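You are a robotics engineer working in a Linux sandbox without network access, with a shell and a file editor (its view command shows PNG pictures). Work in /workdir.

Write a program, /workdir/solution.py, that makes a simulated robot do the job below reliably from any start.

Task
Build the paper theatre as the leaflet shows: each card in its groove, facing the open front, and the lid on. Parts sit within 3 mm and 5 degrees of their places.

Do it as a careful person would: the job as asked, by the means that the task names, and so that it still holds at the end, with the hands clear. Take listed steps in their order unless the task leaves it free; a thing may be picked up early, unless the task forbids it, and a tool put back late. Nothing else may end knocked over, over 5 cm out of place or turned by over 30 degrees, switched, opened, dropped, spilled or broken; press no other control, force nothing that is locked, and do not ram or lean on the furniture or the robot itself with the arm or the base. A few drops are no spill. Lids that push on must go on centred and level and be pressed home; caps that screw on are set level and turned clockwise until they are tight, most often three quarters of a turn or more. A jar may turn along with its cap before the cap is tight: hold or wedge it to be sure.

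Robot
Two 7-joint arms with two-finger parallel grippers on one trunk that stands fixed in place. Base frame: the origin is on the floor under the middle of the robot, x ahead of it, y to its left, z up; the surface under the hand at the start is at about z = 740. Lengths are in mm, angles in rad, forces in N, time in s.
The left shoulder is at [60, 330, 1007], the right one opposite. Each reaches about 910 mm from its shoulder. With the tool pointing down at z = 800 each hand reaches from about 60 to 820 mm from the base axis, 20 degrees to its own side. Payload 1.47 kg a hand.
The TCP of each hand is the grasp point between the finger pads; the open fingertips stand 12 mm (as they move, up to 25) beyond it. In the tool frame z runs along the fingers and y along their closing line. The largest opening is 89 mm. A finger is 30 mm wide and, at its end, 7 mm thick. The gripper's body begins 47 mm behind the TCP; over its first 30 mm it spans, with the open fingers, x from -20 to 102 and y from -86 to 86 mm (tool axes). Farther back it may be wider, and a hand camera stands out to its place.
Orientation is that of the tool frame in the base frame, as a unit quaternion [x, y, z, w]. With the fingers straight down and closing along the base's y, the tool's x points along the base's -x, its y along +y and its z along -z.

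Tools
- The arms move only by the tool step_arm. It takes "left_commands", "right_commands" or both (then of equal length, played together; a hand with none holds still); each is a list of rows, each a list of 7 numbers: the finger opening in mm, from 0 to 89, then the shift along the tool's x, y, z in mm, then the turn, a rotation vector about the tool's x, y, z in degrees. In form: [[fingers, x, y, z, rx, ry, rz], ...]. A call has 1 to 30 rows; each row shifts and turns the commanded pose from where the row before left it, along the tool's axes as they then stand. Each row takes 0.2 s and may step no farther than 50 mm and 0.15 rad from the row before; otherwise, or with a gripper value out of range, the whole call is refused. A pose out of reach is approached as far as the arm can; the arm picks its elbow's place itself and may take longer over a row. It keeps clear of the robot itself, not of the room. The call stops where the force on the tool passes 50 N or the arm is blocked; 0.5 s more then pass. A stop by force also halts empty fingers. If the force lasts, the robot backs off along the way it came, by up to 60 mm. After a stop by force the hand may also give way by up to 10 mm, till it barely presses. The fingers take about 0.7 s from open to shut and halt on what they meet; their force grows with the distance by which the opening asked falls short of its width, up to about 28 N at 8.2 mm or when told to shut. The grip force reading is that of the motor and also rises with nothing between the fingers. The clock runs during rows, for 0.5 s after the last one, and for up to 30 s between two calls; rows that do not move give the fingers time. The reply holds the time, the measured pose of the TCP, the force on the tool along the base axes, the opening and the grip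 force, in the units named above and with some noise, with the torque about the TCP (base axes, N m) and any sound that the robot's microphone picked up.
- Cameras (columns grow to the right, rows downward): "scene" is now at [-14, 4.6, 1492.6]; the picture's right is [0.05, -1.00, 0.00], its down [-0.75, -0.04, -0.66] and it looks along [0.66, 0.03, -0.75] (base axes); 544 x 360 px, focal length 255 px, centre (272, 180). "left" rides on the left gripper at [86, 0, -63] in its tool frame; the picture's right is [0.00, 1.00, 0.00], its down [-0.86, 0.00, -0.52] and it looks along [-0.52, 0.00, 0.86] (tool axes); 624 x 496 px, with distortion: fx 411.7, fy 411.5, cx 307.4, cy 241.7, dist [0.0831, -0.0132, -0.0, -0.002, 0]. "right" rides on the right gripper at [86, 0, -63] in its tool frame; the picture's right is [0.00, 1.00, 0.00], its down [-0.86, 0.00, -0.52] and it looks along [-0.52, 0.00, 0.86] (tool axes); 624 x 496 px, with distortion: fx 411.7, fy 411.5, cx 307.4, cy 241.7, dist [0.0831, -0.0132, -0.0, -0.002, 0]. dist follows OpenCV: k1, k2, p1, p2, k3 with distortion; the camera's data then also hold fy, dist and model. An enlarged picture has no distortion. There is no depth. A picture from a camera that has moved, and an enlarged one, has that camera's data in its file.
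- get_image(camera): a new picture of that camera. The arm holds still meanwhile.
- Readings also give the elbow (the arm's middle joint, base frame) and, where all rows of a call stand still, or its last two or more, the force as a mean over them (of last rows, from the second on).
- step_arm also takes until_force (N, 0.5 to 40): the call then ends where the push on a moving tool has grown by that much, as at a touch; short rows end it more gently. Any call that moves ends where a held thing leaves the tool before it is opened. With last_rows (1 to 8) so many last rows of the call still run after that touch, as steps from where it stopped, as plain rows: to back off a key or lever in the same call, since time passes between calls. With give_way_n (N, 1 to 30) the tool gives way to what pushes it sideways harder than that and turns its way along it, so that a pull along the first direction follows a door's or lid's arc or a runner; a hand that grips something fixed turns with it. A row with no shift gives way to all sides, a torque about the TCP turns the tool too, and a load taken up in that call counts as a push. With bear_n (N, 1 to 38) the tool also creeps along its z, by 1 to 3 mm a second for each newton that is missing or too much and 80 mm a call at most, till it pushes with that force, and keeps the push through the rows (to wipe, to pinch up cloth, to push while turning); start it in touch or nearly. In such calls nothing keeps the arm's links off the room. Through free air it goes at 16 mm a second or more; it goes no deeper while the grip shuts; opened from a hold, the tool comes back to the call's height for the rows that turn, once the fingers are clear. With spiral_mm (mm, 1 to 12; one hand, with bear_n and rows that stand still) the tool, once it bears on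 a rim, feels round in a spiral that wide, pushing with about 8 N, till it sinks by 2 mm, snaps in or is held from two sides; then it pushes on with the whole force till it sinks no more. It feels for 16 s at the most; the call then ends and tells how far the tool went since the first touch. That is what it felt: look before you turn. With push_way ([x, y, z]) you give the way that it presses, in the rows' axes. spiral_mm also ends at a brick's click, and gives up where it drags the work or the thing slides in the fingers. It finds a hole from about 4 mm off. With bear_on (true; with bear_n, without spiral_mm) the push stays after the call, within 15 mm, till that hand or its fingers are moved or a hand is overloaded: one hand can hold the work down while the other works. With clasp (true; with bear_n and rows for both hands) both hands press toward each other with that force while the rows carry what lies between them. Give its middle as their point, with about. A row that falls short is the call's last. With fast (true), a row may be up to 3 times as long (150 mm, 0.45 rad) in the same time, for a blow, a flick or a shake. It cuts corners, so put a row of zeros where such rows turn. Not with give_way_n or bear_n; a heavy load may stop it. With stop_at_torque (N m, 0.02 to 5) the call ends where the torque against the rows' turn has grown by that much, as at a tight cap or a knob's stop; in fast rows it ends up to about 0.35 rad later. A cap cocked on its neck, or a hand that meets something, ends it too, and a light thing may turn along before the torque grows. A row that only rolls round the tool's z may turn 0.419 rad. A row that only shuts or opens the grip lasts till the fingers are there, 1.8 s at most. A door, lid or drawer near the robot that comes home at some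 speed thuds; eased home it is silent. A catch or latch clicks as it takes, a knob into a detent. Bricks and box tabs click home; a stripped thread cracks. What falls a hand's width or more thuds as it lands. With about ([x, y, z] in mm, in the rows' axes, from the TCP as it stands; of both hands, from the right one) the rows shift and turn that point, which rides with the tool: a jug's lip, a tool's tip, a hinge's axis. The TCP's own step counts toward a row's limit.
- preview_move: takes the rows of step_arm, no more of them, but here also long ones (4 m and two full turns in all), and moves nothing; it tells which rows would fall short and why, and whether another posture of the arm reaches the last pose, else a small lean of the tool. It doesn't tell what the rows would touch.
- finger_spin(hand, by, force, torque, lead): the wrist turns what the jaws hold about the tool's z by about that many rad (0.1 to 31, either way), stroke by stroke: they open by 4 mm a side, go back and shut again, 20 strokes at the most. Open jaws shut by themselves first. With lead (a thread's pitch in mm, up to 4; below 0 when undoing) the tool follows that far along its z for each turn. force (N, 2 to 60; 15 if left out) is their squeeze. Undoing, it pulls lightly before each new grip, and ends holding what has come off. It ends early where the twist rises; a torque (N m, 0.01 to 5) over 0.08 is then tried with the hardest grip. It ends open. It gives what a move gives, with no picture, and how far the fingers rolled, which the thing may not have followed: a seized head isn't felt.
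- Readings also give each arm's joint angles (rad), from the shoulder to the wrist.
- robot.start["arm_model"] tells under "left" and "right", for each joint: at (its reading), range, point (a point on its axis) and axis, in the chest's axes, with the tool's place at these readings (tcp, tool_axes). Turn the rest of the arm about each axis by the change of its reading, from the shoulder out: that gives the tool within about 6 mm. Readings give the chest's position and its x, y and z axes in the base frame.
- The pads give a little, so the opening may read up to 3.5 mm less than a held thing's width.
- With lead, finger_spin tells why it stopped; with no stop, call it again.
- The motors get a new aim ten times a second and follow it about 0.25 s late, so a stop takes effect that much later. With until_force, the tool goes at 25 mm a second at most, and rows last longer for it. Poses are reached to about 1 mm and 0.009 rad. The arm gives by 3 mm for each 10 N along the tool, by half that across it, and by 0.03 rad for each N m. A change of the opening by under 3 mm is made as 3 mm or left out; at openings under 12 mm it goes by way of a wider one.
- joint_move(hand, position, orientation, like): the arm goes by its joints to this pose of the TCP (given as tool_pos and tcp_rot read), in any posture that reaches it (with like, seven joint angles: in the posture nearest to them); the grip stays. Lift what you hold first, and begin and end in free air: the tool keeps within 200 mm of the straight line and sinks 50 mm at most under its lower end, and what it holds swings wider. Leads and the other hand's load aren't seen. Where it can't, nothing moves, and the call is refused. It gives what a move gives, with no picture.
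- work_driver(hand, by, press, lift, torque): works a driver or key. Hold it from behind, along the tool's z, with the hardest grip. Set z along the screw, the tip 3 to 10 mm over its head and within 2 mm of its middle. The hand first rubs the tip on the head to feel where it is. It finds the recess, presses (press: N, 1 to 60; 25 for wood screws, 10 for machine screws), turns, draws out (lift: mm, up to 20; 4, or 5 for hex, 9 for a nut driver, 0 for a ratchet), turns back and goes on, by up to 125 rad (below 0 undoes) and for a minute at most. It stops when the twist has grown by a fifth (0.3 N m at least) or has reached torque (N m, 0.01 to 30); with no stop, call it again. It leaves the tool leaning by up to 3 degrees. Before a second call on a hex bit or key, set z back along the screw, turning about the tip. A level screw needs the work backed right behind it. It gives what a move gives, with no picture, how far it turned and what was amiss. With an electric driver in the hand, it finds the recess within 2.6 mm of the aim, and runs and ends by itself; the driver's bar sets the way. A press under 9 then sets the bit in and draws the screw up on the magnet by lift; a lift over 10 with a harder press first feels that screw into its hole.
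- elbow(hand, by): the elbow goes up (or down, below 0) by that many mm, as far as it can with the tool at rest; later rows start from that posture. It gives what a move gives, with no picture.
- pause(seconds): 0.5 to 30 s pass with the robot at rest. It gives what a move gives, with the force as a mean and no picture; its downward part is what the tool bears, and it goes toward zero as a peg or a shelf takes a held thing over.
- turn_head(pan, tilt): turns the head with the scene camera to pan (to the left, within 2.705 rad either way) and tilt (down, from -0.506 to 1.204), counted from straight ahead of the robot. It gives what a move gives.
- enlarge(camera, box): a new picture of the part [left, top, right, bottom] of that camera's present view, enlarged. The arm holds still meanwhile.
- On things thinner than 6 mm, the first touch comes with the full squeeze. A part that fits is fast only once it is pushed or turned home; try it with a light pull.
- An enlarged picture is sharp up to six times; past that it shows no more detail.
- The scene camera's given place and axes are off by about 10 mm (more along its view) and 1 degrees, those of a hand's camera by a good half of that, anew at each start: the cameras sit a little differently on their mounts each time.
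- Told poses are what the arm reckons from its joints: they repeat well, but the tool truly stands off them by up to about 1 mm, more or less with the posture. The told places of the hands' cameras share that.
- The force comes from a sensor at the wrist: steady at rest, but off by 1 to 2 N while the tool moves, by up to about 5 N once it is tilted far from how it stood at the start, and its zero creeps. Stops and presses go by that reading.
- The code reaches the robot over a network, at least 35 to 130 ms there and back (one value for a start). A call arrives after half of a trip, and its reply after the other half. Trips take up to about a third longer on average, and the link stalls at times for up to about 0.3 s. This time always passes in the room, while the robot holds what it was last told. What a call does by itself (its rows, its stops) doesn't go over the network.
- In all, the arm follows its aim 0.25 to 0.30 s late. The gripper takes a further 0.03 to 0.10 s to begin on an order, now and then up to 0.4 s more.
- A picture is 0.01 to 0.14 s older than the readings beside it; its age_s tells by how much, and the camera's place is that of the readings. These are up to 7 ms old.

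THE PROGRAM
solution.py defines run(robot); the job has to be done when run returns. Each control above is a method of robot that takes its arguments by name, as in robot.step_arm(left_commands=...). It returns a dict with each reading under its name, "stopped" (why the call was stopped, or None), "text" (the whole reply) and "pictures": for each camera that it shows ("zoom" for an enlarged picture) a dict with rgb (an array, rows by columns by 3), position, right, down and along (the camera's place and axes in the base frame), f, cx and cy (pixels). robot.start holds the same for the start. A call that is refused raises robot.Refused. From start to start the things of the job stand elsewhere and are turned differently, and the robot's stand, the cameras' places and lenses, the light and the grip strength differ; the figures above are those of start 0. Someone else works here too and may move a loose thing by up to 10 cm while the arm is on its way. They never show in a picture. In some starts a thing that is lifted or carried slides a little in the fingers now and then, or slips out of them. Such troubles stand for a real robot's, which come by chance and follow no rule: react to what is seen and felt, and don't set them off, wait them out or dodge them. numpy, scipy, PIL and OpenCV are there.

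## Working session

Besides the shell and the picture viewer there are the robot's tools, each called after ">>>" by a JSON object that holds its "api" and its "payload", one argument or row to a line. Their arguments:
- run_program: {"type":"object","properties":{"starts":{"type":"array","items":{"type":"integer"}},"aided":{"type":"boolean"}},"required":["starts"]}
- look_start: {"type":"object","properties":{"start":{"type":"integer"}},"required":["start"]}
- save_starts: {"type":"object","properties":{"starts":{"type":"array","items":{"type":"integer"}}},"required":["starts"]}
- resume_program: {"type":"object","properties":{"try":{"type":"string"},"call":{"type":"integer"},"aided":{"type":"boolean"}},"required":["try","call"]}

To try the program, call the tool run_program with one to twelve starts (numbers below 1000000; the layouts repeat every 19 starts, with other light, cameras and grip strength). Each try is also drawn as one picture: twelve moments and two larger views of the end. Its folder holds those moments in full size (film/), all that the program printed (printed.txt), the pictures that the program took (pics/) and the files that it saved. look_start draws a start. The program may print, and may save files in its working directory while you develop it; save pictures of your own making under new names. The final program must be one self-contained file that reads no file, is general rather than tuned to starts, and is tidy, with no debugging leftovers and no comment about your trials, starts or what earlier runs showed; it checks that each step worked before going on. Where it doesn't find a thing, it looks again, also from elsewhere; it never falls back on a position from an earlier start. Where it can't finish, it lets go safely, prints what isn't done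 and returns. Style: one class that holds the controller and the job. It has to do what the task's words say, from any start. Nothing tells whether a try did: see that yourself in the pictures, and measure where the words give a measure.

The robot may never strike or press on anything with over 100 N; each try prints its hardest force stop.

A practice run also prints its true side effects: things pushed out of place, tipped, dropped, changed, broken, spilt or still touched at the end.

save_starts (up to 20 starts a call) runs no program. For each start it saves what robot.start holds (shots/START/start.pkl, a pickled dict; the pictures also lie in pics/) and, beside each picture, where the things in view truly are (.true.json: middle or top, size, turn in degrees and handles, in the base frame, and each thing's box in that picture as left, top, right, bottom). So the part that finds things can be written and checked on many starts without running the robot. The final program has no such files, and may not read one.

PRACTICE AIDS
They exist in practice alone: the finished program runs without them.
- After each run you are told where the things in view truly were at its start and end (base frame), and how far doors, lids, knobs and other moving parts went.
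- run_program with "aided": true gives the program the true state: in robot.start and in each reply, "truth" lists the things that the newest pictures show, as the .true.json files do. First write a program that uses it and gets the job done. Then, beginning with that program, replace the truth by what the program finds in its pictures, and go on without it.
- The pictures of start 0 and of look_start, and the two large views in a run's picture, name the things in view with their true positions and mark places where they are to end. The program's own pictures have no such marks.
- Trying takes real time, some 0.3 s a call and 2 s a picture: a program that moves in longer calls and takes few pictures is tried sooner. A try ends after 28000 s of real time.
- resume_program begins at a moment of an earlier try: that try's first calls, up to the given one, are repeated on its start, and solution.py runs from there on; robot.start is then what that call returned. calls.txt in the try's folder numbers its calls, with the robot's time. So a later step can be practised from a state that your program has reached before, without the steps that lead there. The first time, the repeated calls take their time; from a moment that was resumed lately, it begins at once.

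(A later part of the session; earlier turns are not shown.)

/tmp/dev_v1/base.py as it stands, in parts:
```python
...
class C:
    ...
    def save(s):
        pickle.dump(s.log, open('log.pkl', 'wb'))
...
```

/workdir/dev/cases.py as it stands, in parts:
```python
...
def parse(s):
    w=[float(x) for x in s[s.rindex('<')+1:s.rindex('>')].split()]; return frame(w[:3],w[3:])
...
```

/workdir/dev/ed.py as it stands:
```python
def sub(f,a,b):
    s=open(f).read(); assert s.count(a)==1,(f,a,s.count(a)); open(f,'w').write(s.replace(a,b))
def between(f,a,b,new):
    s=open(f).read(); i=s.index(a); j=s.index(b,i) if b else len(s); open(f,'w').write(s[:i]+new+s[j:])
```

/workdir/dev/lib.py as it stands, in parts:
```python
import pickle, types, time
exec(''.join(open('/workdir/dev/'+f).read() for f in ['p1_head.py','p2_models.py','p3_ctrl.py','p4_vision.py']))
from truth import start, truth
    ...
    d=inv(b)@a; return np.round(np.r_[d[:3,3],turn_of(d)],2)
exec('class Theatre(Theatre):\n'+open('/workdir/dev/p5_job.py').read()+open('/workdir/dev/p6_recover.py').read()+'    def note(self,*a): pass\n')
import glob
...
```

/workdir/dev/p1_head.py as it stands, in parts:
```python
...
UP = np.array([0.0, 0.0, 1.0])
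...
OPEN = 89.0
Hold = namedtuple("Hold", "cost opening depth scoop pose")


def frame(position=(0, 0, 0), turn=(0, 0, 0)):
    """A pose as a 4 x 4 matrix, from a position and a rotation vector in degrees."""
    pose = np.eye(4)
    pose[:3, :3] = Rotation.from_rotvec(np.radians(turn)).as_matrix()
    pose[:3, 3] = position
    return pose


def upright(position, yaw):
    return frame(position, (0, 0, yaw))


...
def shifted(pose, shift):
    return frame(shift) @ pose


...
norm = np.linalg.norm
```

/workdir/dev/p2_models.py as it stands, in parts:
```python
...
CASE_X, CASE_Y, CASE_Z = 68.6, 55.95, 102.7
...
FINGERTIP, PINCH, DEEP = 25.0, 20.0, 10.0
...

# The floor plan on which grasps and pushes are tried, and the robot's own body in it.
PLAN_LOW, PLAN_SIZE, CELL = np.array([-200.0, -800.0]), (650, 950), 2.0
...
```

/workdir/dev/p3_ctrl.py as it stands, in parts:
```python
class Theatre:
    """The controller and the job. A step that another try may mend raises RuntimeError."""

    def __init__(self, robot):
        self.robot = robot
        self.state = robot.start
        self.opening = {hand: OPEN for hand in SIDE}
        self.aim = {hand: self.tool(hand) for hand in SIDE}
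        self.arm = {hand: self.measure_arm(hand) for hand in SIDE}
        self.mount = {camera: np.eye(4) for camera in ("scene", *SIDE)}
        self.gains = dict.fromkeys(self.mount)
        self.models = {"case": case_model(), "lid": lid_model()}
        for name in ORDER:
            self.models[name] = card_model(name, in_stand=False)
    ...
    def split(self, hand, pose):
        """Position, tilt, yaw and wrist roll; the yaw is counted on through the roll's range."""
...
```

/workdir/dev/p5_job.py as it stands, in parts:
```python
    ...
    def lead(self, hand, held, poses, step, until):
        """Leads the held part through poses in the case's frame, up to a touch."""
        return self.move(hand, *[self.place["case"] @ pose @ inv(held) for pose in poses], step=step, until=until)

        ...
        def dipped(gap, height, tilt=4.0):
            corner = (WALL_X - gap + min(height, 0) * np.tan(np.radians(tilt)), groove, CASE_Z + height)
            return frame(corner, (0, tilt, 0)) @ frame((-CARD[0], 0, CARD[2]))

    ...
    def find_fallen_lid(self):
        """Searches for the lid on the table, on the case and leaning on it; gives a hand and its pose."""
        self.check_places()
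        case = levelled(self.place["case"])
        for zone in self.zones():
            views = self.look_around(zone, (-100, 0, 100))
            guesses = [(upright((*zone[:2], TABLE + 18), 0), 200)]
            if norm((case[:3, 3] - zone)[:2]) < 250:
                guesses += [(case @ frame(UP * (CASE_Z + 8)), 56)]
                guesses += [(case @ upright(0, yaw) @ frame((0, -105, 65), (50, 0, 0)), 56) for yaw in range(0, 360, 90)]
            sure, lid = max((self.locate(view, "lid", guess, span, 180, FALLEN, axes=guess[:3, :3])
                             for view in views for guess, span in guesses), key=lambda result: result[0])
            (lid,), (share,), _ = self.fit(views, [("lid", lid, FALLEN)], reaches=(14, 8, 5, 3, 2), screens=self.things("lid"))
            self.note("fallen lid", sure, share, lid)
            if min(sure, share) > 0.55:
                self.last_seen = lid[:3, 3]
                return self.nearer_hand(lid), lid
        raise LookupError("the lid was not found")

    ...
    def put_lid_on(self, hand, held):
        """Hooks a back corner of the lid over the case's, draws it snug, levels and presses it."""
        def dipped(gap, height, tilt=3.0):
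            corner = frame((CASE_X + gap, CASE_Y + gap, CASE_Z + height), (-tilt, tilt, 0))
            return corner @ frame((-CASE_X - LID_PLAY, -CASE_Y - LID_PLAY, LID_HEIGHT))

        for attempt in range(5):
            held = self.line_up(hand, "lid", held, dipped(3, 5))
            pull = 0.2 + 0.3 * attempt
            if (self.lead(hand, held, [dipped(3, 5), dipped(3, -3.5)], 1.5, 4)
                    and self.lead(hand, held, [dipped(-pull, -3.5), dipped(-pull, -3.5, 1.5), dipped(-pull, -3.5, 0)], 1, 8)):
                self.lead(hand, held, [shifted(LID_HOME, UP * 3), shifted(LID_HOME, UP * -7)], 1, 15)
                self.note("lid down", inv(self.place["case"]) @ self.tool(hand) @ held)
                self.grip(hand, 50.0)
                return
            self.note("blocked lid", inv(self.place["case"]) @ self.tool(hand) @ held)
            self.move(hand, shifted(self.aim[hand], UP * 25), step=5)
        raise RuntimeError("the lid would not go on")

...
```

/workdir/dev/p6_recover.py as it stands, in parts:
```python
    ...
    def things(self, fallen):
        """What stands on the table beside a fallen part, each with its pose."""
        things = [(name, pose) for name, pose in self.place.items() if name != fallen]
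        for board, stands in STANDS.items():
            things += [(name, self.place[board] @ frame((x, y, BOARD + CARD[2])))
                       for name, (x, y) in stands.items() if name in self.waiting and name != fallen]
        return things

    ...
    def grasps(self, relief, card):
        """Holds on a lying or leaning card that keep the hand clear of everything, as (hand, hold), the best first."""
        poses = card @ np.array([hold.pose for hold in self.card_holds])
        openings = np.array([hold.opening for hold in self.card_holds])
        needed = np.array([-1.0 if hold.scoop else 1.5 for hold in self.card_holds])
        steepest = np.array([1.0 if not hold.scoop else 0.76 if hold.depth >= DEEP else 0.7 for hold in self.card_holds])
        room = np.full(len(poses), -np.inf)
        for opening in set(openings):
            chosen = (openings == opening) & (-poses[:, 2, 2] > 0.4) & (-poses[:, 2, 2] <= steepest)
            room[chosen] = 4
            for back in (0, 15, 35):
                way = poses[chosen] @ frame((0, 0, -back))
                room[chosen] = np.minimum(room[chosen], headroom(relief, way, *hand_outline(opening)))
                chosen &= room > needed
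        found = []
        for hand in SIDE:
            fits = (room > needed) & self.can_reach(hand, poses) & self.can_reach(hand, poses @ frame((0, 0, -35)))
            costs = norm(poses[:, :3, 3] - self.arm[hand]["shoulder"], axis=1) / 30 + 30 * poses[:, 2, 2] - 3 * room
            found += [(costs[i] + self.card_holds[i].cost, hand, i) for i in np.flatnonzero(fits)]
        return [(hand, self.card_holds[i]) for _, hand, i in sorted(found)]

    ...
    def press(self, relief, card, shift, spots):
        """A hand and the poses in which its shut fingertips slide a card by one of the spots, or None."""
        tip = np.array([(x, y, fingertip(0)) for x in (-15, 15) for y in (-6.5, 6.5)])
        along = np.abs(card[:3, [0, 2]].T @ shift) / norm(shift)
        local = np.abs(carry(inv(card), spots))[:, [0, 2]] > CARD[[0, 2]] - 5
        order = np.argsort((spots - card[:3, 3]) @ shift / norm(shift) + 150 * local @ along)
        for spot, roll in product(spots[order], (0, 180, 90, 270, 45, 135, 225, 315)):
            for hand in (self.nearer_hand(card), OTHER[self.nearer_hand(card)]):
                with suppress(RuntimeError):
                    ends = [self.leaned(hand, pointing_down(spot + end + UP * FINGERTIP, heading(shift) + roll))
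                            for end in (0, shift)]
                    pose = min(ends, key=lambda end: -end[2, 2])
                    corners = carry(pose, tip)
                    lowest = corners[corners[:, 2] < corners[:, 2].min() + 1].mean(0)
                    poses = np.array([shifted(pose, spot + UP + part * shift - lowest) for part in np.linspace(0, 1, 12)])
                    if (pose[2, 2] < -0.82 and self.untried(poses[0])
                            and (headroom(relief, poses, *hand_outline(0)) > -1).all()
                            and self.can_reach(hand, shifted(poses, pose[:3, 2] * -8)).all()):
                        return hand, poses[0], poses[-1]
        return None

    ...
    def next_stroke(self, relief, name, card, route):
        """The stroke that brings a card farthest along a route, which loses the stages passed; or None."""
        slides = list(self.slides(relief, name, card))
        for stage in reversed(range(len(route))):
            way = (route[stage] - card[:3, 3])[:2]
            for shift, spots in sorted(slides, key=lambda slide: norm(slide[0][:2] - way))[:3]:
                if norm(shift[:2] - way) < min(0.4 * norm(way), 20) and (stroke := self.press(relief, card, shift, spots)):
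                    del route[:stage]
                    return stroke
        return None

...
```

```bash
cd /workdir/dev; mkdir -p v5; cp p1_head.py p2_models.py p3_ctrl.py p4_vision.py p5_job.py p6_recover.py p7_main.py v5/
cat > mk.sh <<'E'
#!/bin/bash
cd /workdir/dev; cat p1_head.py p2_models.py p3_ctrl.py p4_vision.py p5_job.py p6_recover.py p7_main.py "$@" > ../solution.py
[ $# = 0 ] && sed -i '/^ *self\.note(/d' ../solution.py
python3 -m py_compile ../solution.py && wc -l ../solution.py
E
cat > e1.py <<'E'
from ed import *
sub('p1_head.py','Hold = namedtuple("Hold", "cost opening depth scoop pose")\n','''
# A way to take a fallen card; scoop is the card's length from the edge taken, or 0 for a pinch.
Hold = namedtuple("Hold", "cost opening depth scoop pose")
''')
sub('p2_models.py','grasps and pushes are tried','grasps and slides are tried')
sub('p3_ctrl.py','''    """The controller and the job. A step that another try may mend raises RuntimeError."""
''','''    """The controller and the job.

    A step that another try may mend raises RuntimeError; LookupError means that nothing is left to try.
    """
''')
sub('p5_job.py','''                guesses += [(case @ frame(UP * (CASE_Z + 8)), 56)]
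                guesses += [(case @ upright(0, yaw) @ frame((0, -105, 65), (50, 0, 0)), 56) for yaw in range(0, 360, 90)]
''','''                leaning = [upright(0, yaw) @ frame((0, -105, 65), (50, 0, 0)) for yaw in range(0, 360, 90)]
                guesses += [(case @ pose, 56) for pose in (frame(UP * (CASE_Z + 8)), *leaning)]
''')
sub('p5_job.py','''reaches=(14, 8, 5, 3, 2), screens=self.things("lid"))''','''reaches=(14, 8, 5, 3, 2),
                                           screens=self.things("lid"))''')
sub('p5_job.py','''            if (self.lead(hand, held, [dipped(3, 5), dipped(3, -3.5)], 1.5, 4)
                    and self.lead(hand, held, [dipped(-pull, -3.5), dipped(-pull, -3.5, 1.5), dipped(-pull, -3.5, 0)], 1, 8)):
''','''            if (self.lead(hand, held, [dipped(3, 5), dipped(3, -3.5)], 1.5, 4)
                    and self.lead(hand, held, [dipped(-pull, -3.5, tilt) for tilt in (3, 1.5, 0)], 1, 8)):
''')
sub('p6_recover.py','''        steepest = np.array([1.0 if not hold.scoop else 0.76 if hold.depth >= DEEP else 0.7 for hold in self.card_holds])
''','''        steepest = np.array([(0.76 if hold.depth >= DEEP else 0.7) if hold.scoop else 1.0
                             for hold in self.card_holds])
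''')
sub('p6_recover.py','''                    poses = np.array([shifted(pose, spot + UP + part * shift - lowest) for part in np.linspace(0, 1, 12)])
''','''                    poses = np.array([shifted(pose, at + UP - lowest) for at in np.linspace(spot, spot + shift, 12)])
''')
sub('p6_recover.py','''                if norm(shift[:2] - way) < min(0.4 * norm(way), 20) and (stroke := self.press(relief, card, shift, spots)):
''','''                on_route = norm(shift[:2] - way) < min(0.4 * norm(way), 20)
                if on_route and (stroke := self.press(relief, card, shift, spots)):
''')
E
python3 e1.py; ./mk.sh; awk 'length>120{print FNR": "length}' ../solution.py; grep -n "note" ../solution.py
cat > unused.py <<'E'
import ast,re,sys
src=open('/workdir/solution.py').read(); t=ast.parse(src)
names=set()
for n in ast.walk(t):
    if isinstance(n,ast.FunctionDef): names.add(n.name)
    if isinstance(n,(ast.Import,ast.ImportFrom)): names|={(a.asname or a.name) for a in n.names}
    if isinstance(n,ast.Attribute) and isinstance(n.ctx,ast.Store): names.add(n.attr)
for n in t.body:
    if isinstance(n,ast.Assign):
        names|={m.id for x in n.targets for m in ast.walk(x) if isinstance(m,ast.Name)}
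loads=[n.id for n in ast.walk(t) if isinstance(n,ast.Name) and isinstance(n.ctx,ast.Load)]+[n.attr for n in ast.walk(t) if isinstance(n,ast.Attribute) and isinstance(n.ctx,ast.Load)]
print('unused top', [n for n in names if n not in loads])
for f in ast.walk(t):
    if isinstance(f,ast.FunctionDef):
        st={n.id for n in ast.walk(f) if isinstance(n,ast.Name) and isinstance(n.ctx,ast.Store)}|{a.arg for a in f.args.args}
        ld={n.id for n in ast.walk(f) if isinstance(n,ast.Name) and isinstance(n.ctx,ast.Load)}
        u=st-ld-{'_','self'}
        if u: print(f.name,u)
E
python3 unused.py
```

```text
1628 ../solution.py
1193:    def note_places(self):
1609:        self.note_places()
unused top ['__init__', 'run']
```

>>> {"api": "look_start", "payload": {
  "start": 300
}}

```text
t: 0.0
left_tool_pos: [374.6, 114.2, 1093.8]
left_tcp_rot: [0.0, 1.0, 0.0, 0.0]
left_wrist_force: [0.0, 0.0, 0.0]
left_torque: [0.0, 0.0, 0.0]
left_finger_gap: 88.9
left_gripper_force: 0.0
left_joint angles: [0.909, -0.335, -0.25, 2.005, -0.082, 1.464, -2.461]
left_elbow: [40.0, 375.9, 1299.9]
right_tool_pos: [429.3, -259.8, 1098.9]
right_tcp_rot: [0.0, 1.0, 0.0, 0.0]
right_wrist_force: [0.0, 0.0, 0.0]
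right_torque: [0.0, 0.0, 0.0]
right_finger_gap: 88.9
right_gripper_force: 0.1
right_joint angles: [1.581, -0.766, -0.908, 1.962, -0.583, 1.691, -2.384]
right_elbow: [103.2, -509.0, 1239.9]
chest position: [-0.1, 0.1, 1007.1]
chest axes: [[1.0, 0.0004, 0.0], [-0.0004, 1.0, 0.0], [0.0, 0.0, 1.0]]
head pan, tilt: [0.065, 0.85]
pictures: runs/052_start300/pics/000_scene.png, runs/052_start300/pics/000_right.png, runs/052_start300/pics/000_left.png
```

View /workdir/runs/052_start300/pics/000_scene.png

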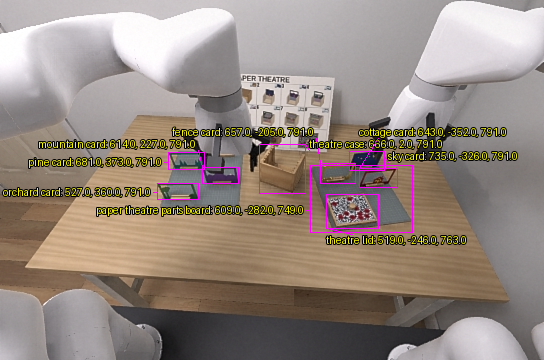

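>>> {"api": "run_program", "payload": {
  "starts": [301,302,303,304,305,306,307,308,309,310,311,312]
}}

```text
start 301: the program ran to its end; ended at 402 s after 199 calls; force stops 0; side effects: none; picture: runs/053_start301/film.png
truly, at the start (base frame, mm): theatre case middle [649.0, 115.0, 791.0], turned 148.0 degrees; sky card middle [719.0, -261.0, 791.0], turned -92.0 degrees; mountain card middle [566.0, 311.0, 791.0], turned -91.0 degrees; pine card middle [648.0, 450.0, 791.0], turned -91.0 degrees; cottage card middle [624.0, -263.0, 791.0], turned -92.0 degrees; orchard card middle [493.0, 452.0, 791.0], turned -91.0 degrees; fence card middle [673.0, -124.0, 791.0], turned -92.0 degrees; arch card middle [724.0, 309.0, 791.0], turned -91.0 degrees; theatre lid middle [529.0, -130.0, 763.0], turned -92.0 degrees
truly, at the end (base frame, mm): theatre case middle [450.0, 60.0, 791.0], turned -90.0 degrees; sky card middle [493.0, 60.0, 797.0], turned -90.0 degrees; mountain card middle [477.0, 59.0, 797.0], turned -89.0 degrees; pine card middle [463.0, 60.0, 797.0], turned -90.0 degrees; cottage card middle [447.0, 60.0, 797.0], turned -90.0 degrees; orchard card middle [432.0, 59.0, 797.0], turned -90.0 degrees; fence card middle [418.0, 60.0, 797.0], turned -90.0 degrees; arch card middle [403.0, 59.0, 797.0], turned -90.0 degrees; theatre lid middle [451.0, 60.0, 852.0], turned -90.0 degrees; paper theatre parts board middle [608.0, 380.0, 749.0], turned -91.0 degrees; paper theatre parts board middle [606.0, -187.0, 749.0], turned -92.0 degrees
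The theatre is built.

start 302: the program ran to its end; ended at 421 s after 199 calls; force stops 0; side effects: none; picture: runs/053_start302/film.png
truly, at the start (base frame, mm): theatre case middle [626.0, 99.0, 791.0], turned 125.0 degrees; sky card middle [708.0, -260.0, 791.0], turned -92.0 degrees; mountain card middle [564.0, 303.0, 791.0], turned -88.0 degrees; pine card middle [640.0, 445.0, 791.0], turned -88.0 degrees; cottage card middle [613.0, -262.0, 791.0], turned -92.0 degrees; orchard card middle [485.0, 441.0, 791.0], turned -88.0 degrees; fence card middle [662.0, -124.0, 791.0], turned -92.0 degrees; arch card middle [722.0, 307.0, 791.0], turned -88.0 degrees; theatre lid middle [518.0, -130.0, 763.0], turned -92.0 degrees; paper theatre parts board middle [597.0, -187.0, 749.0], turned -92.0 degrees; paper theatre parts board middle [603.0, 374.0, 749.0], turned -88.0 degrees
truly, at the end (base frame, mm): theatre case middle [441.0, 51.0, 791.0], turned -90.0 degrees; sky card middle [483.0, 51.0, 797.0], turned -90.0 degrees; mountain card middle [468.0, 50.0, 797.0], turned -90.0 degrees; pine card middle [453.0, 50.0, 797.0], turned -90.0 degrees; cottage card middle [438.0, 51.0, 797.0], turned -90.0 degrees; orchard card middle [423.0, 51.0, 797.0], turned -90.0 degrees; fence card middle [408.0, 51.0, 797.0], turned -90.0 degrees; arch card middle [393.0, 51.0, 797.0], turned -90.0 degrees; theatre lid middle [441.0, 51.0, 852.0], turned -90.0 degrees; paper theatre parts board middle [603.0, 374.0, 749.0], turned -89.0 degrees; paper theatre parts board middle [596.0, -187.0, 749.0], turned -92.0 degrees
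The theatre is built.

start 303: the program ran to its end; ended at 415 s after 197 calls; force stops 0; side effects: none; picture: runs/053_start303/film.png
truly, at the start (base frame, mm): theatre case middle [621.0, 55.0, 791.0], turned 66.0 degrees; sky card middle [686.0, -332.0, 791.0], turned -104.0 degrees; mountain card middle [577.0, 270.0, 791.0], turned -90.0 degrees; pine card middle [657.0, 410.0, 791.0], turned -90.0 degrees; cottage card middle [593.0, -314.0, 791.0], turned -104.0 degrees; orchard card middle [502.0, 410.0, 791.0], turned -90.0 degrees; fence card middle [671.0, -189.0, 791.0], turned -104.0 degrees; arch card middle [735.0, 270.0, 791.0], turned -90.0 degrees; theatre lid middle [529.0, -164.0, 763.0], turned -104.0 degrees; paper theatre parts board middle [618.0, 340.0, 749.0], turned -90.0 degrees
truly, at the end (base frame, mm): theatre case middle [450.0, 29.0, 791.0], turned -90.0 degrees; sky card middle [492.0, 30.0, 797.0], turned -90.0 degrees; mountain card middle [477.0, 30.0, 797.0], turned -90.0 degrees; pine card middle [461.0, 30.0, 797.0], turned -90.0 degrees; cottage card middle [447.0, 29.0, 797.0], turned -90.0 degrees; orchard card middle [432.0, 29.0, 797.0], turned -90.0 degrees; fence card middle [416.0, 29.0, 797.0], turned -90.0 degrees; arch card middle [402.0, 29.0, 797.0], turned -90.0 degrees; theatre lid middle [450.0, 30.0, 852.0], turned -90.0 degrees; paper theatre parts board middle [618.0, 340.0, 749.0], turned -90.0 degrees; paper theatre parts board middle [593.0, -237.0, 749.0], turned -104.0 degrees
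The theatre is built.

start 304: the program ran to its end; ended at 422 s after 198 calls; force stops 0; side effects: none; picture: runs/053_start304/film.png
truly, at the start (base frame, mm): theatre case middle [691.0, 50.0, 791.0], turned -29.0 degrees; sky card middle [714.0, -336.0, 791.0], turned -97.0 degrees; mountain card middle [607.0, 251.0, 791.0], turned -97.0 degrees; pine card middle [704.0, 380.0, 791.0], turned -97.0 degrees; cottage card middle [619.0, -330.0, 791.0], turned -97.0 degrees; orchard card middle [550.0, 399.0, 791.0], turned -97.0 degrees; fence card middle [680.0, -196.0, 791.0], turned -97.0 degrees; arch card middle [764.0, 231.0, 791.0], turned -97.0 degrees; theatre lid middle [536.0, -189.0, 763.0], turned -97.0 degrees; paper theatre parts board middle [609.0, -253.0, 749.0], turned -97.0 degrees
truly, at the end (base frame, mm): theatre case middle [448.0, 27.0, 791.0], turned -89.0 degrees; sky card middle [490.0, 28.0, 797.0], turned -89.0 degrees; mountain card middle [474.0, 27.0, 797.0], turned -89.0 degrees; pine card middle [460.0, 27.0, 797.0], turned -89.0 degrees; cottage card middle [445.0, 27.0, 797.0], turned -89.0 degrees; orchard card middle [430.0, 27.0, 797.0], turned -89.0 degrees; fence card middle [414.0, 26.0, 797.0], turned -89.0 degrees; arch card middle [400.0, 27.0, 797.0], turned -89.0 degrees; theatre lid middle [448.0, 27.0, 852.0], turned -89.0 degrees; paper theatre parts board middle [657.0, 315.0, 749.0], turned -97.0 degrees; paper theatre parts board middle [609.0, -253.0, 749.0], turned -97.0 degrees
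The theatre is built.

start 305: the program ran to its end; ended at 407 s after 196 calls; force stops 0; side effects: none; picture: runs/053_start305/film.png
truly, at the start (base frame, mm): theatre case middle [598.0, 101.0, 791.0], turned -139.0 degrees; sky card middle [670.0, -292.0, 791.0], turned -90.0 degrees; mountain card middle [576.0, 284.0, 791.0], turned -84.0 degrees; pine card middle [642.0, 431.0, 791.0], turned -84.0 degrees; cottage card middle [575.0, -296.0, 791.0], turned -90.0 degrees; orchard card middle [488.0, 416.0, 791.0], turned -84.0 degrees; fence card middle [621.0, -157.0, 791.0], turned -90.0 degrees; arch card middle [734.0, 299.0, 791.0], turned -84.0 degrees; theatre lid middle [477.0, -166.0, 763.0], turned -90.0 degrees; paper theatre parts board middle [611.0, 358.0, 749.0], turned -84.0 degrees
truly, at the end (base frame, mm): theatre case middle [450.0, 31.0, 791.0], turned -90.0 degrees; sky card middle [492.0, 31.0, 797.0], turned -90.0 degrees; mountain card middle [477.0, 31.0, 797.0], turned -90.0 degrees; pine card middle [462.0, 30.0, 797.0], turned -90.0 degrees; cottage card middle [447.0, 31.0, 797.0], turned -90.0 degrees; orchard card middle [432.0, 31.0, 797.0], turned -90.0 degrees; fence card middle [417.0, 31.0, 797.0], turned -90.0 degrees; arch card middle [402.0, 31.0, 797.0], turned -90.0 degrees; theatre lid middle [450.0, 31.0, 852.0], turned -90.0 degrees; paper theatre parts board middle [611.0, 358.0, 749.0], turned -84.0 degrees; paper theatre parts board middle [557.0, -221.0, 749.0], turned -90.0 degrees
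The theatre is built.

start 306: the program ran to its end; ended at 408 s after 199 calls; force stops 0; side effects: none; picture: runs/053_start306/film.png
truly, at the start (base frame, mm): theatre case middle [648.0, 136.0, 791.0], turned -84.0 degrees; sky card middle [747.0, -169.0, 791.0], turned -81.0 degrees; mountain card middle [609.0, 393.0, 791.0], turned -83.0 degrees; pine card middle [672.0, 542.0, 791.0], turned -83.0 degrees; cottage card middle [654.0, -188.0, 791.0], turned -81.0 degrees; orchard card middle [518.0, 524.0, 791.0], turned -83.0 degrees; fence card middle [678.0, -43.0, 791.0], turned -81.0 degrees; arch card middle [766.0, 412.0, 791.0], turned -83.0 degrees; theatre lid middle [550.0, -82.0, 763.0], turned -173.0 degrees
truly, at the end (base frame, mm): theatre case middle [399.0, 81.0, 791.0], turned -90.0 degrees; sky card middle [440.0, 81.0, 797.0], turned -90.0 degrees; mountain card middle [426.0, 82.0, 797.0], turned -91.0 degrees; pine card middle [411.0, 82.0, 797.0], turned -91.0 degrees; cottage card middle [396.0, 82.0, 797.0], turned -90.0 degrees; orchard card middle [381.0, 82.0, 797.0], turned -90.0 degrees; fence card middle [365.0, 82.0, 797.0], turned -90.0 degrees; arch card middle [351.0, 82.0, 797.0], turned -90.0 degrees; theatre lid middle [399.0, 82.0, 852.0], turned -91.0 degrees; paper theatre parts board middle [642.0, 468.0, 749.0], turned -83.0 degrees
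The theatre is built.

start 307: the program ran to its end; ended at 396 s after 199 calls; force stops 0; side effects: none; picture: runs/053_start307/film.png
truly, at the start (base frame, mm): theatre case middle [615.0, 78.0, 791.0], turned -67.0 degrees; sky card middle [676.0, -262.0, 791.0], turned -92.0 degrees; mountain card middle [579.0, 294.0, 791.0], turned -88.0 degrees; pine card middle [654.0, 437.0, 791.0], turned -88.0 degrees; cottage card middle [581.0, -263.0, 791.0], turned -92.0 degrees; orchard card middle [499.0, 431.0, 791.0], turned -88.0 degrees; fence card middle [631.0, -125.0, 791.0], turned -92.0 degrees; arch card middle [737.0, 300.0, 791.0], turned -88.0 degrees; theatre lid middle [487.0, -129.0, 763.0], turned -92.0 degrees; paper theatre parts board middle [565.0, -188.0, 749.0], turned -92.0 degrees; paper theatre parts board middle [618.0, 366.0, 749.0], turned -88.0 degrees
truly, at the end (base frame, mm): theatre case middle [450.0, 62.0, 791.0], turned -90.0 degrees; sky card middle [493.0, 63.0, 797.0], turned -90.0 degrees; mountain card middle [477.0, 62.0, 797.0], turned -90.0 degrees; pine card middle [462.0, 63.0, 797.0], turned -90.0 degrees; cottage card middle [447.0, 63.0, 797.0], turned -90.0 degrees; orchard card middle [432.0, 62.0, 797.0], turned -90.0 degrees; fence card middle [417.0, 63.0, 797.0], turned -90.0 degrees; arch card middle [402.0, 62.0, 797.0], turned -90.0 degrees; theatre lid middle [451.0, 62.0, 852.0], turned -90.0 degrees; paper theatre parts board middle [619.0, 365.0, 749.0], turned -88.0 degrees; paper theatre parts board middle [565.0, -188.0, 749.0], turned -92.0 degrees
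The theatre is built.

start 308: the program ran to its end; ended at 408 s after 200 calls; force stops 0; side effects: none; picture: runs/053_start308/film.png
truly, at the start (base frame, mm): theatre case middle [640.0, 72.0, 791.0], turned 116.0 degrees; sky card middle [693.0, -284.0, 791.0], turned -97.0 degrees; mountain card middle [571.0, 312.0, 791.0], turned -92.0 degrees; pine card middle [657.0, 449.0, 791.0], turned -92.0 degrees; cottage card middle [598.0, -277.0, 791.0], turned -97.0 degrees; orchard card middle [503.0, 455.0, 791.0], turned -92.0 degrees; fence card middle [660.0, -144.0, 791.0], turned -97.0 degrees; arch card middle [729.0, 305.0, 791.0], turned -92.0 degrees; theatre lid middle [516.0, -136.0, 763.0], turned -97.0 degrees; paper theatre parts board middle [616.0, 380.0, 749.0], turned -92.0 degrees; paper theatre parts board middle [589.0, -201.0, 749.0], turned -97.0 degrees
truly, at the end (base frame, mm): theatre case middle [440.0, 52.0, 791.0], turned -90.0 degrees; sky card middle [482.0, 52.0, 797.0], turned -90.0 degrees; mountain card middle [467.0, 51.0, 797.0], turned -90.0 degrees; pine card middle [452.0, 52.0, 797.0], turned -90.0 degrees; cottage card middle [437.0, 52.0, 797.0], turned -90.0 degrees; orchard card middle [422.0, 51.0, 797.0], turned -90.0 degrees; fence card middle [407.0, 51.0, 797.0], turned -90.0 degrees; arch card middle [392.0, 52.0, 797.0], turned -90.0 degrees; theatre lid middle [441.0, 52.0, 852.0], turned -90.0 degrees; paper theatre parts board middle [616.0, 380.0, 749.0], turned -92.0 degrees; paper theatre parts board middle [589.0, -201.0, 749.0], turned -97.0 degrees
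The theatre is built.

start 309: the program ran to its end; ended at 469 s after 217 calls; force stops 0; side effects: none; picture: runs/053_start309/film.png
truly, at the start (base frame, mm): theatre case middle [712.0, 101.0, 791.0], turned 119.0 degrees; sky card middle [825.0, -277.0, 791.0], turned -83.0 degrees; mountain card middle [660.0, 319.0, 791.0], turned -93.0 degrees; pine card middle [747.0, 455.0, 791.0], turned -93.0 degrees; cottage card middle [732.0, -294.0, 791.0], turned -83.0 degrees; orchard card middle [592.0, 463.0, 791.0], turned -93.0 degrees; fence card middle [758.0, -150.0, 791.0], turned -83.0 degrees; arch card middle [818.0, 311.0, 791.0], turned -93.0 degrees; theatre lid middle [617.0, -178.0, 763.0], turned -83.0 degrees
truly, at the end (base frame, mm): theatre case middle [450.0, 29.0, 791.0], turned -91.0 degrees; sky card middle [492.0, 29.0, 797.0], turned -91.0 degrees; mountain card middle [477.0, 30.0, 797.0], turned -91.0 degrees; pine card middle [462.0, 29.0, 797.0], turned -91.0 degrees; cottage card middle [447.0, 30.0, 797.0], turned -91.0 degrees; orchard card middle [432.0, 30.0, 797.0], turned -91.0 degrees; fence card middle [417.0, 30.0, 797.0], turned -91.0 degrees; arch card middle [402.0, 30.0, 797.0], turned -91.0 degrees; theatre lid middle [450.0, 30.0, 852.0], turned -91.0 degrees; paper theatre parts board middle [699.0, 386.0, 749.0], turned -93.0 degrees; paper theatre parts board middle [699.0, -222.0, 749.0], turned -82.0 degrees
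Trying again, as the lid was missed.
The theatre is built.

start 310: the program ran to its end; ended at 483 s after 228 calls; force stops 0; side effects: none; picture: runs/053_start310/film.png
truly, at the start (base frame, mm): theatre case middle [608.0, 122.0, 791.0], turned 88.0 degrees; sky card middle [705.0, -291.0, 791.0], turned -90.0 degrees; mountain card middle [563.0, 312.0, 791.0], turned -90.0 degrees; pine card middle [642.0, 453.0, 791.0], turned -90.0 degrees; cottage card middle [610.0, -296.0, 791.0], turned -90.0 degrees; orchard card middle [487.0, 452.0, 791.0], turned -90.0 degrees; fence card middle [656.0, -156.0, 791.0], turned -90.0 degrees; arch card middle [721.0, 313.0, 791.0], turned -90.0 degrees; theatre lid middle [512.0, -166.0, 763.0], turned -90.0 degrees; paper theatre parts board middle [604.0, 382.0, 749.0], turned -90.0 degrees
truly, at the end (base frame, mm): theatre case middle [450.0, 28.0, 791.0], turned -89.0 degrees; sky card middle [492.0, 29.0, 797.0], turned -89.0 degrees; mountain card middle [477.0, 29.0, 797.0], turned -90.0 degrees; pine card middle [462.0, 29.0, 797.0], turned -89.0 degrees; cottage card middle [447.0, 29.0, 797.0], turned -90.0 degrees; orchard card middle [432.0, 28.0, 797.0], turned -89.0 degrees; fence card middle [417.0, 28.0, 797.0], turned -89.0 degrees; arch card middle [402.0, 28.0, 797.0], turned -89.0 degrees; theatre lid middle [450.0, 29.0, 852.0], turned -89.0 degrees; paper theatre parts board middle [605.0, 382.0, 749.0], turned -89.0 degrees; paper theatre parts board middle [592.0, -221.0, 749.0], turned -90.0 degrees
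The theatre is built.

start 311: the program ran to its end; ended at 399 s after 202 calls; force stops 0; side effects: none; picture: runs/053_start311/film.png
truly, at the start (base frame, mm): theatre case middle [649.0, 111.0, 791.0], turned -41.0 degrees; sky card middle [712.0, -306.0, 791.0], turned -101.0 degrees; mountain card middle [615.0, 307.0, 791.0], turned -91.0 degrees; pine card middle [698.0, 445.0, 791.0], turned -91.0 degrees; cottage card middle [618.0, -292.0, 791.0], turned -101.0 degrees; orchard card middle [543.0, 448.0, 791.0], turned -91.0 degrees; fence card middle [690.0, -164.0, 791.0], turned -101.0 degrees; arch card middle [773.0, 304.0, 791.0], turned -91.0 degrees; theatre lid middle [547.0, -146.0, 763.0], turned -101.0 degrees; paper theatre parts board middle [658.0, 376.0, 749.0], turned -91.0 degrees; paper theatre parts board middle [614.0, -215.0, 749.0], turned -101.0 degrees
truly, at the end (base frame, mm): theatre case middle [450.0, 31.0, 791.0], turned -90.0 degrees; sky card middle [492.0, 30.0, 797.0], turned -90.0 degrees; mountain card middle [477.0, 31.0, 797.0], turned -90.0 degrees; pine card middle [461.0, 31.0, 797.0], turned -90.0 degrees; cottage card middle [447.0, 31.0, 797.0], turned -90.0 degrees; orchard card middle [432.0, 30.0, 797.0], turned -90.0 degrees; fence card middle [417.0, 31.0, 797.0], turned -90.0 degrees; arch card middle [401.0, 31.0, 797.0], turned -90.0 degrees; theatre lid middle [450.0, 31.0, 852.0], turned -90.0 degrees; paper theatre parts board middle [658.0, 376.0, 749.0], turned -91.0 degrees; paper theatre parts board middle [615.0, -215.0, 749.0], turned -101.0 degrees
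The theatre is built.

start 312: the program ran to its end; ended at 399 s after 198 calls; force stops 0; side effects: none; picture: runs/053_start312/film.png
truly, at the start (base frame, mm): theatre case middle [589.0, 114.0, 791.0], turned -29.0 degrees; sky card middle [700.0, -297.0, 791.0], turned -97.0 degrees; mountain card middle [560.0, 286.0, 791.0], turned -88.0 degrees; pine card middle [635.0, 429.0, 791.0], turned -88.0 degrees; cottage card middle [605.0, -290.0, 791.0], turned -97.0 degrees; orchard card middle [480.0, 423.0, 791.0], turned -88.0 degrees; fence card middle [668.0, -157.0, 791.0], turned -97.0 degrees; arch card middle [718.0, 292.0, 791.0], turned -88.0 degrees; theatre lid middle [524.0, -148.0, 763.0], turned -97.0 degrees; paper theatre parts board middle [596.0, -213.0, 749.0], turned -97.0 degrees
truly, at the end (base frame, mm): theatre case middle [450.0, 40.0, 791.0], turned -90.0 degrees; sky card middle [492.0, 40.0, 797.0], turned -90.0 degrees; mountain card middle [476.0, 40.0, 797.0], turned -90.0 degrees; pine card middle [462.0, 40.0, 797.0], turned -90.0 degrees; cottage card middle [447.0, 39.0, 797.0], turned -90.0 degrees; orchard card middle [432.0, 40.0, 797.0], turned -90.0 degrees; fence card middle [416.0, 40.0, 797.0], turned -90.0 degrees; arch card middle [402.0, 40.0, 797.0], turned -90.0 degrees; theatre lid middle [450.0, 40.0, 852.0], turned -90.0 degrees; paper theatre parts board middle [599.0, 357.0, 749.0], turned -88.0 degrees; paper theatre parts board middle [596.0, -213.0, 749.0], turned -97.0 degrees
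The theatre is built.
```

```bash
cd /workdir; cp solution.py dev/final_053.py; cmp solution.py runs/053_start309/solution.py && echo same; cat runs/053_start309/printed.txt runs/053_start310/printed.txt; sed -n 18,30p runs/053_start310/calls.txt | tr '\n' ';'; ls runs/053_start309/film
```

```text
same
Trying again, as the lid was missed.
The theatre is built.
The theatre is built.
18 43.3 s step_arm;19 43.3 s enlarge;20 44.6 s get_image;21 50.9 s step_arm;22 53.8 s step_arm;23 55.6 s step_arm;24 57.4 s step_arm;25 59.0 s step_arm;26 65.3 s step_arm;27 65.4 s get_image;28 71.1 s step_arm;29 71.2 s get_image;30 74.8 s step_arm;00_0s.png
01_25s.png
02_47s.png
03_69s.png
04_100s.png
05_129s.png
06_168s.png
07_213s.png
08_266s.png
09_317s.png
10_397s.png
11_469s.png
```

View /workdir/runs/053_start309/film.png

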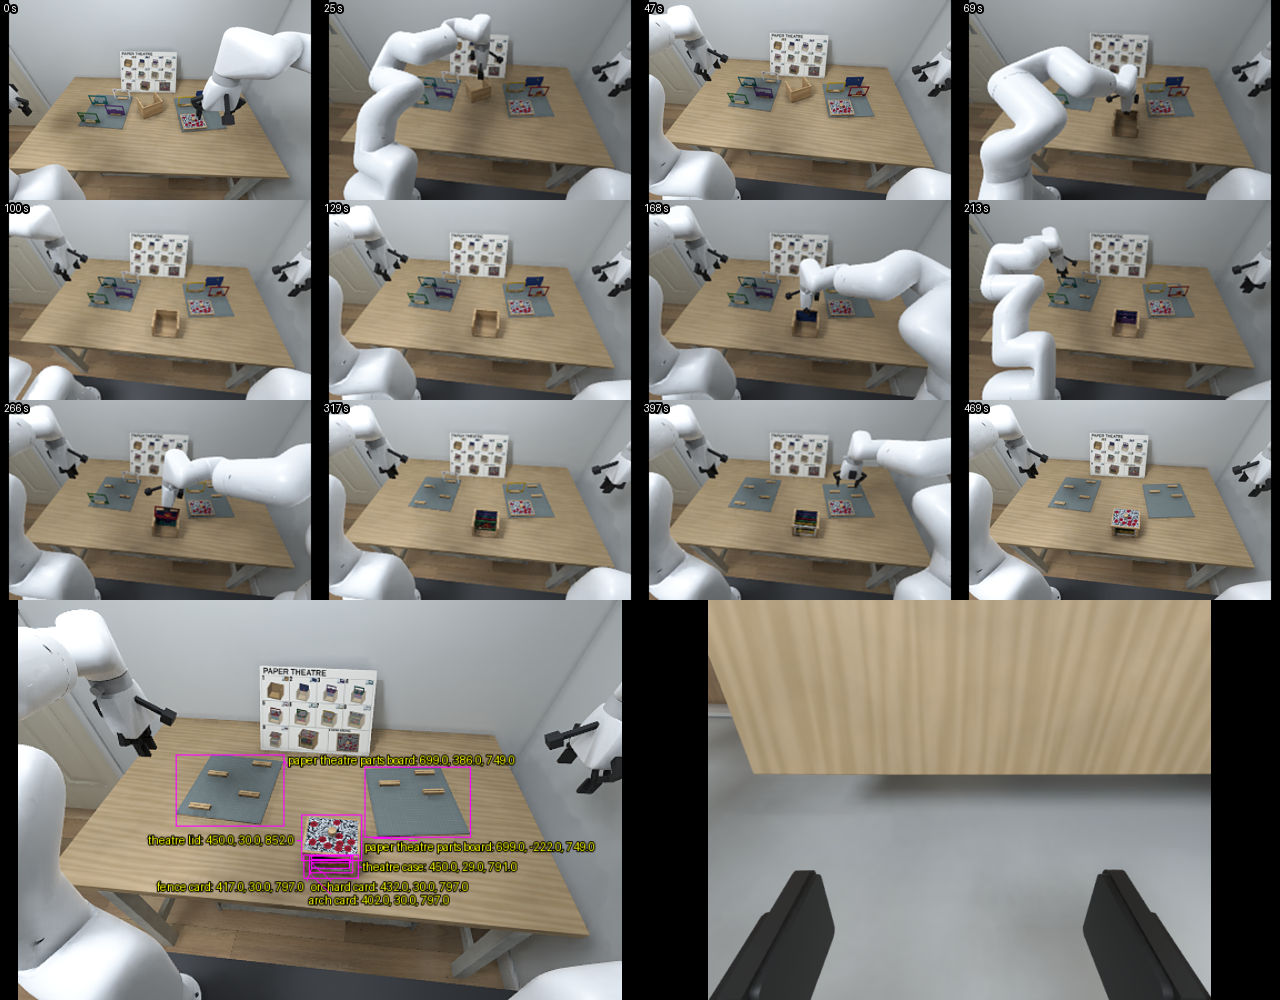

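```bash
cd /workdir/runs/053_start309; ls pics | grep png | tail -16 | tr '\n' ' '; echo; tail -42 calls.txt | tr '\n' ';'; ls ../053_start310/pics | grep png | head -22 | tr '\n' ' '
```

```text
209_left.png 215_zoom.png 218_right.png 225_right.png 227_zoom.png 228_zoom.png 229_zoom.png 230_zoom.png 233_right.png 235_right.png 237_right.png 244_zoom.png 245_right.png 247_zoom.png 248_right.png 255_right.png 
176 379.9 s step_arm;177 384.4 s step_arm;178 386.0 s step_arm;179 390.3 s step_arm;180 390.5 s enlarge;181 396.9 s step_arm;182 397.0 s get_image;183 400.4 s step_arm;184 403.1 s step_arm;185 405.0 s step_arm;186 406.7 s step_arm;187 408.5 s step_arm;188 411.8 s step_arm;189 412.0 s get_image;190 416.0 s step_arm;191 416.1 s enlarge;192 417.1 s enlarge;193 417.4 s enlarge;194 417.8 s enlarge;195 423.4 s step_arm;196 423.6 s get_image;197 427.3 s step_arm;198 427.5 s get_image;199 431.2 s step_arm;200 431.3 s get_image;201 436.7 s step_arm;202 439.2 s step_arm;203 441.1 s step_arm;204 443.0 s step_arm;205 447.3 s step_arm;206 447.4 s enlarge;207 447.6 s get_image;208 449.6 s step_arm;209 449.7 s enlarge;210 449.9 s get_image;211 452.7 s step_arm;212 456.4 s step_arm;213 460.2 s step_arm;214 462.6 s step_arm;215 464.6 s step_arm;216 464.8 s get_image;217 468.8 s step_arm;000_left.png 000_right.png 000_scene.png 007_scene.png 008_zoom.png 009_zoom.png 010_zoom.png 013_left.png 016_left.png 018_left.png 021_left.png 024_zoom.png 025_scene.png 035_left.png 038_left.png 040_left.png 043_left.png 046_zoom.png 047_zoom.png 048_zoom.png 051_left.png 054_left.png 
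```

```bash
cd /workdir/runs; ls 053_start309/pics | grep png | tail -22 | tr '\n' ' '; python3 - <<'E'
from PIL import Image
import glob
a=sorted(glob.glob('053_start309/pics/*_right.png'))
fs=[f for f in a if 212<=int(f.split('/')[-1][:3])<=237]
print(fs)
fs=[fs[0],fs[3]]+['053_start310/pics/025_scene.png','053_start310/pics/047_zoom.png','053_start310/pics/009_zoom.png']
ims=[Image.open(f).convert('RGB') for f in fs]
W=Image.new('RGB',(1500,800))
for i,im in enumerate(ims):
    im.thumbnail((500,400)); W.paste(im,((i%3)*500,(i//3)*400))
W.save('/workdir/dev/chk_053.png')
E
```

```text
189_right.png 196_zoom.png 198_left.png 204_zoom.png 205_left.png 208_zoom.png 209_left.png 215_zoom.png 218_right.png 225_right.png 227_zoom.png 228_zoom.png 229_zoom.png 230_zoom.png 233_right.png 235_right.png 237_right.png 244_zoom.png 245_right.png 247_zoom.png 248_right.png 255_right.png ['053_start309/pics/218_right.png', '053_start309/pics/225_right.png', '053_start309/pics/233_right.png', '053_start309/pics/235_right.png', '053_start309/pics/237_right.png']
```

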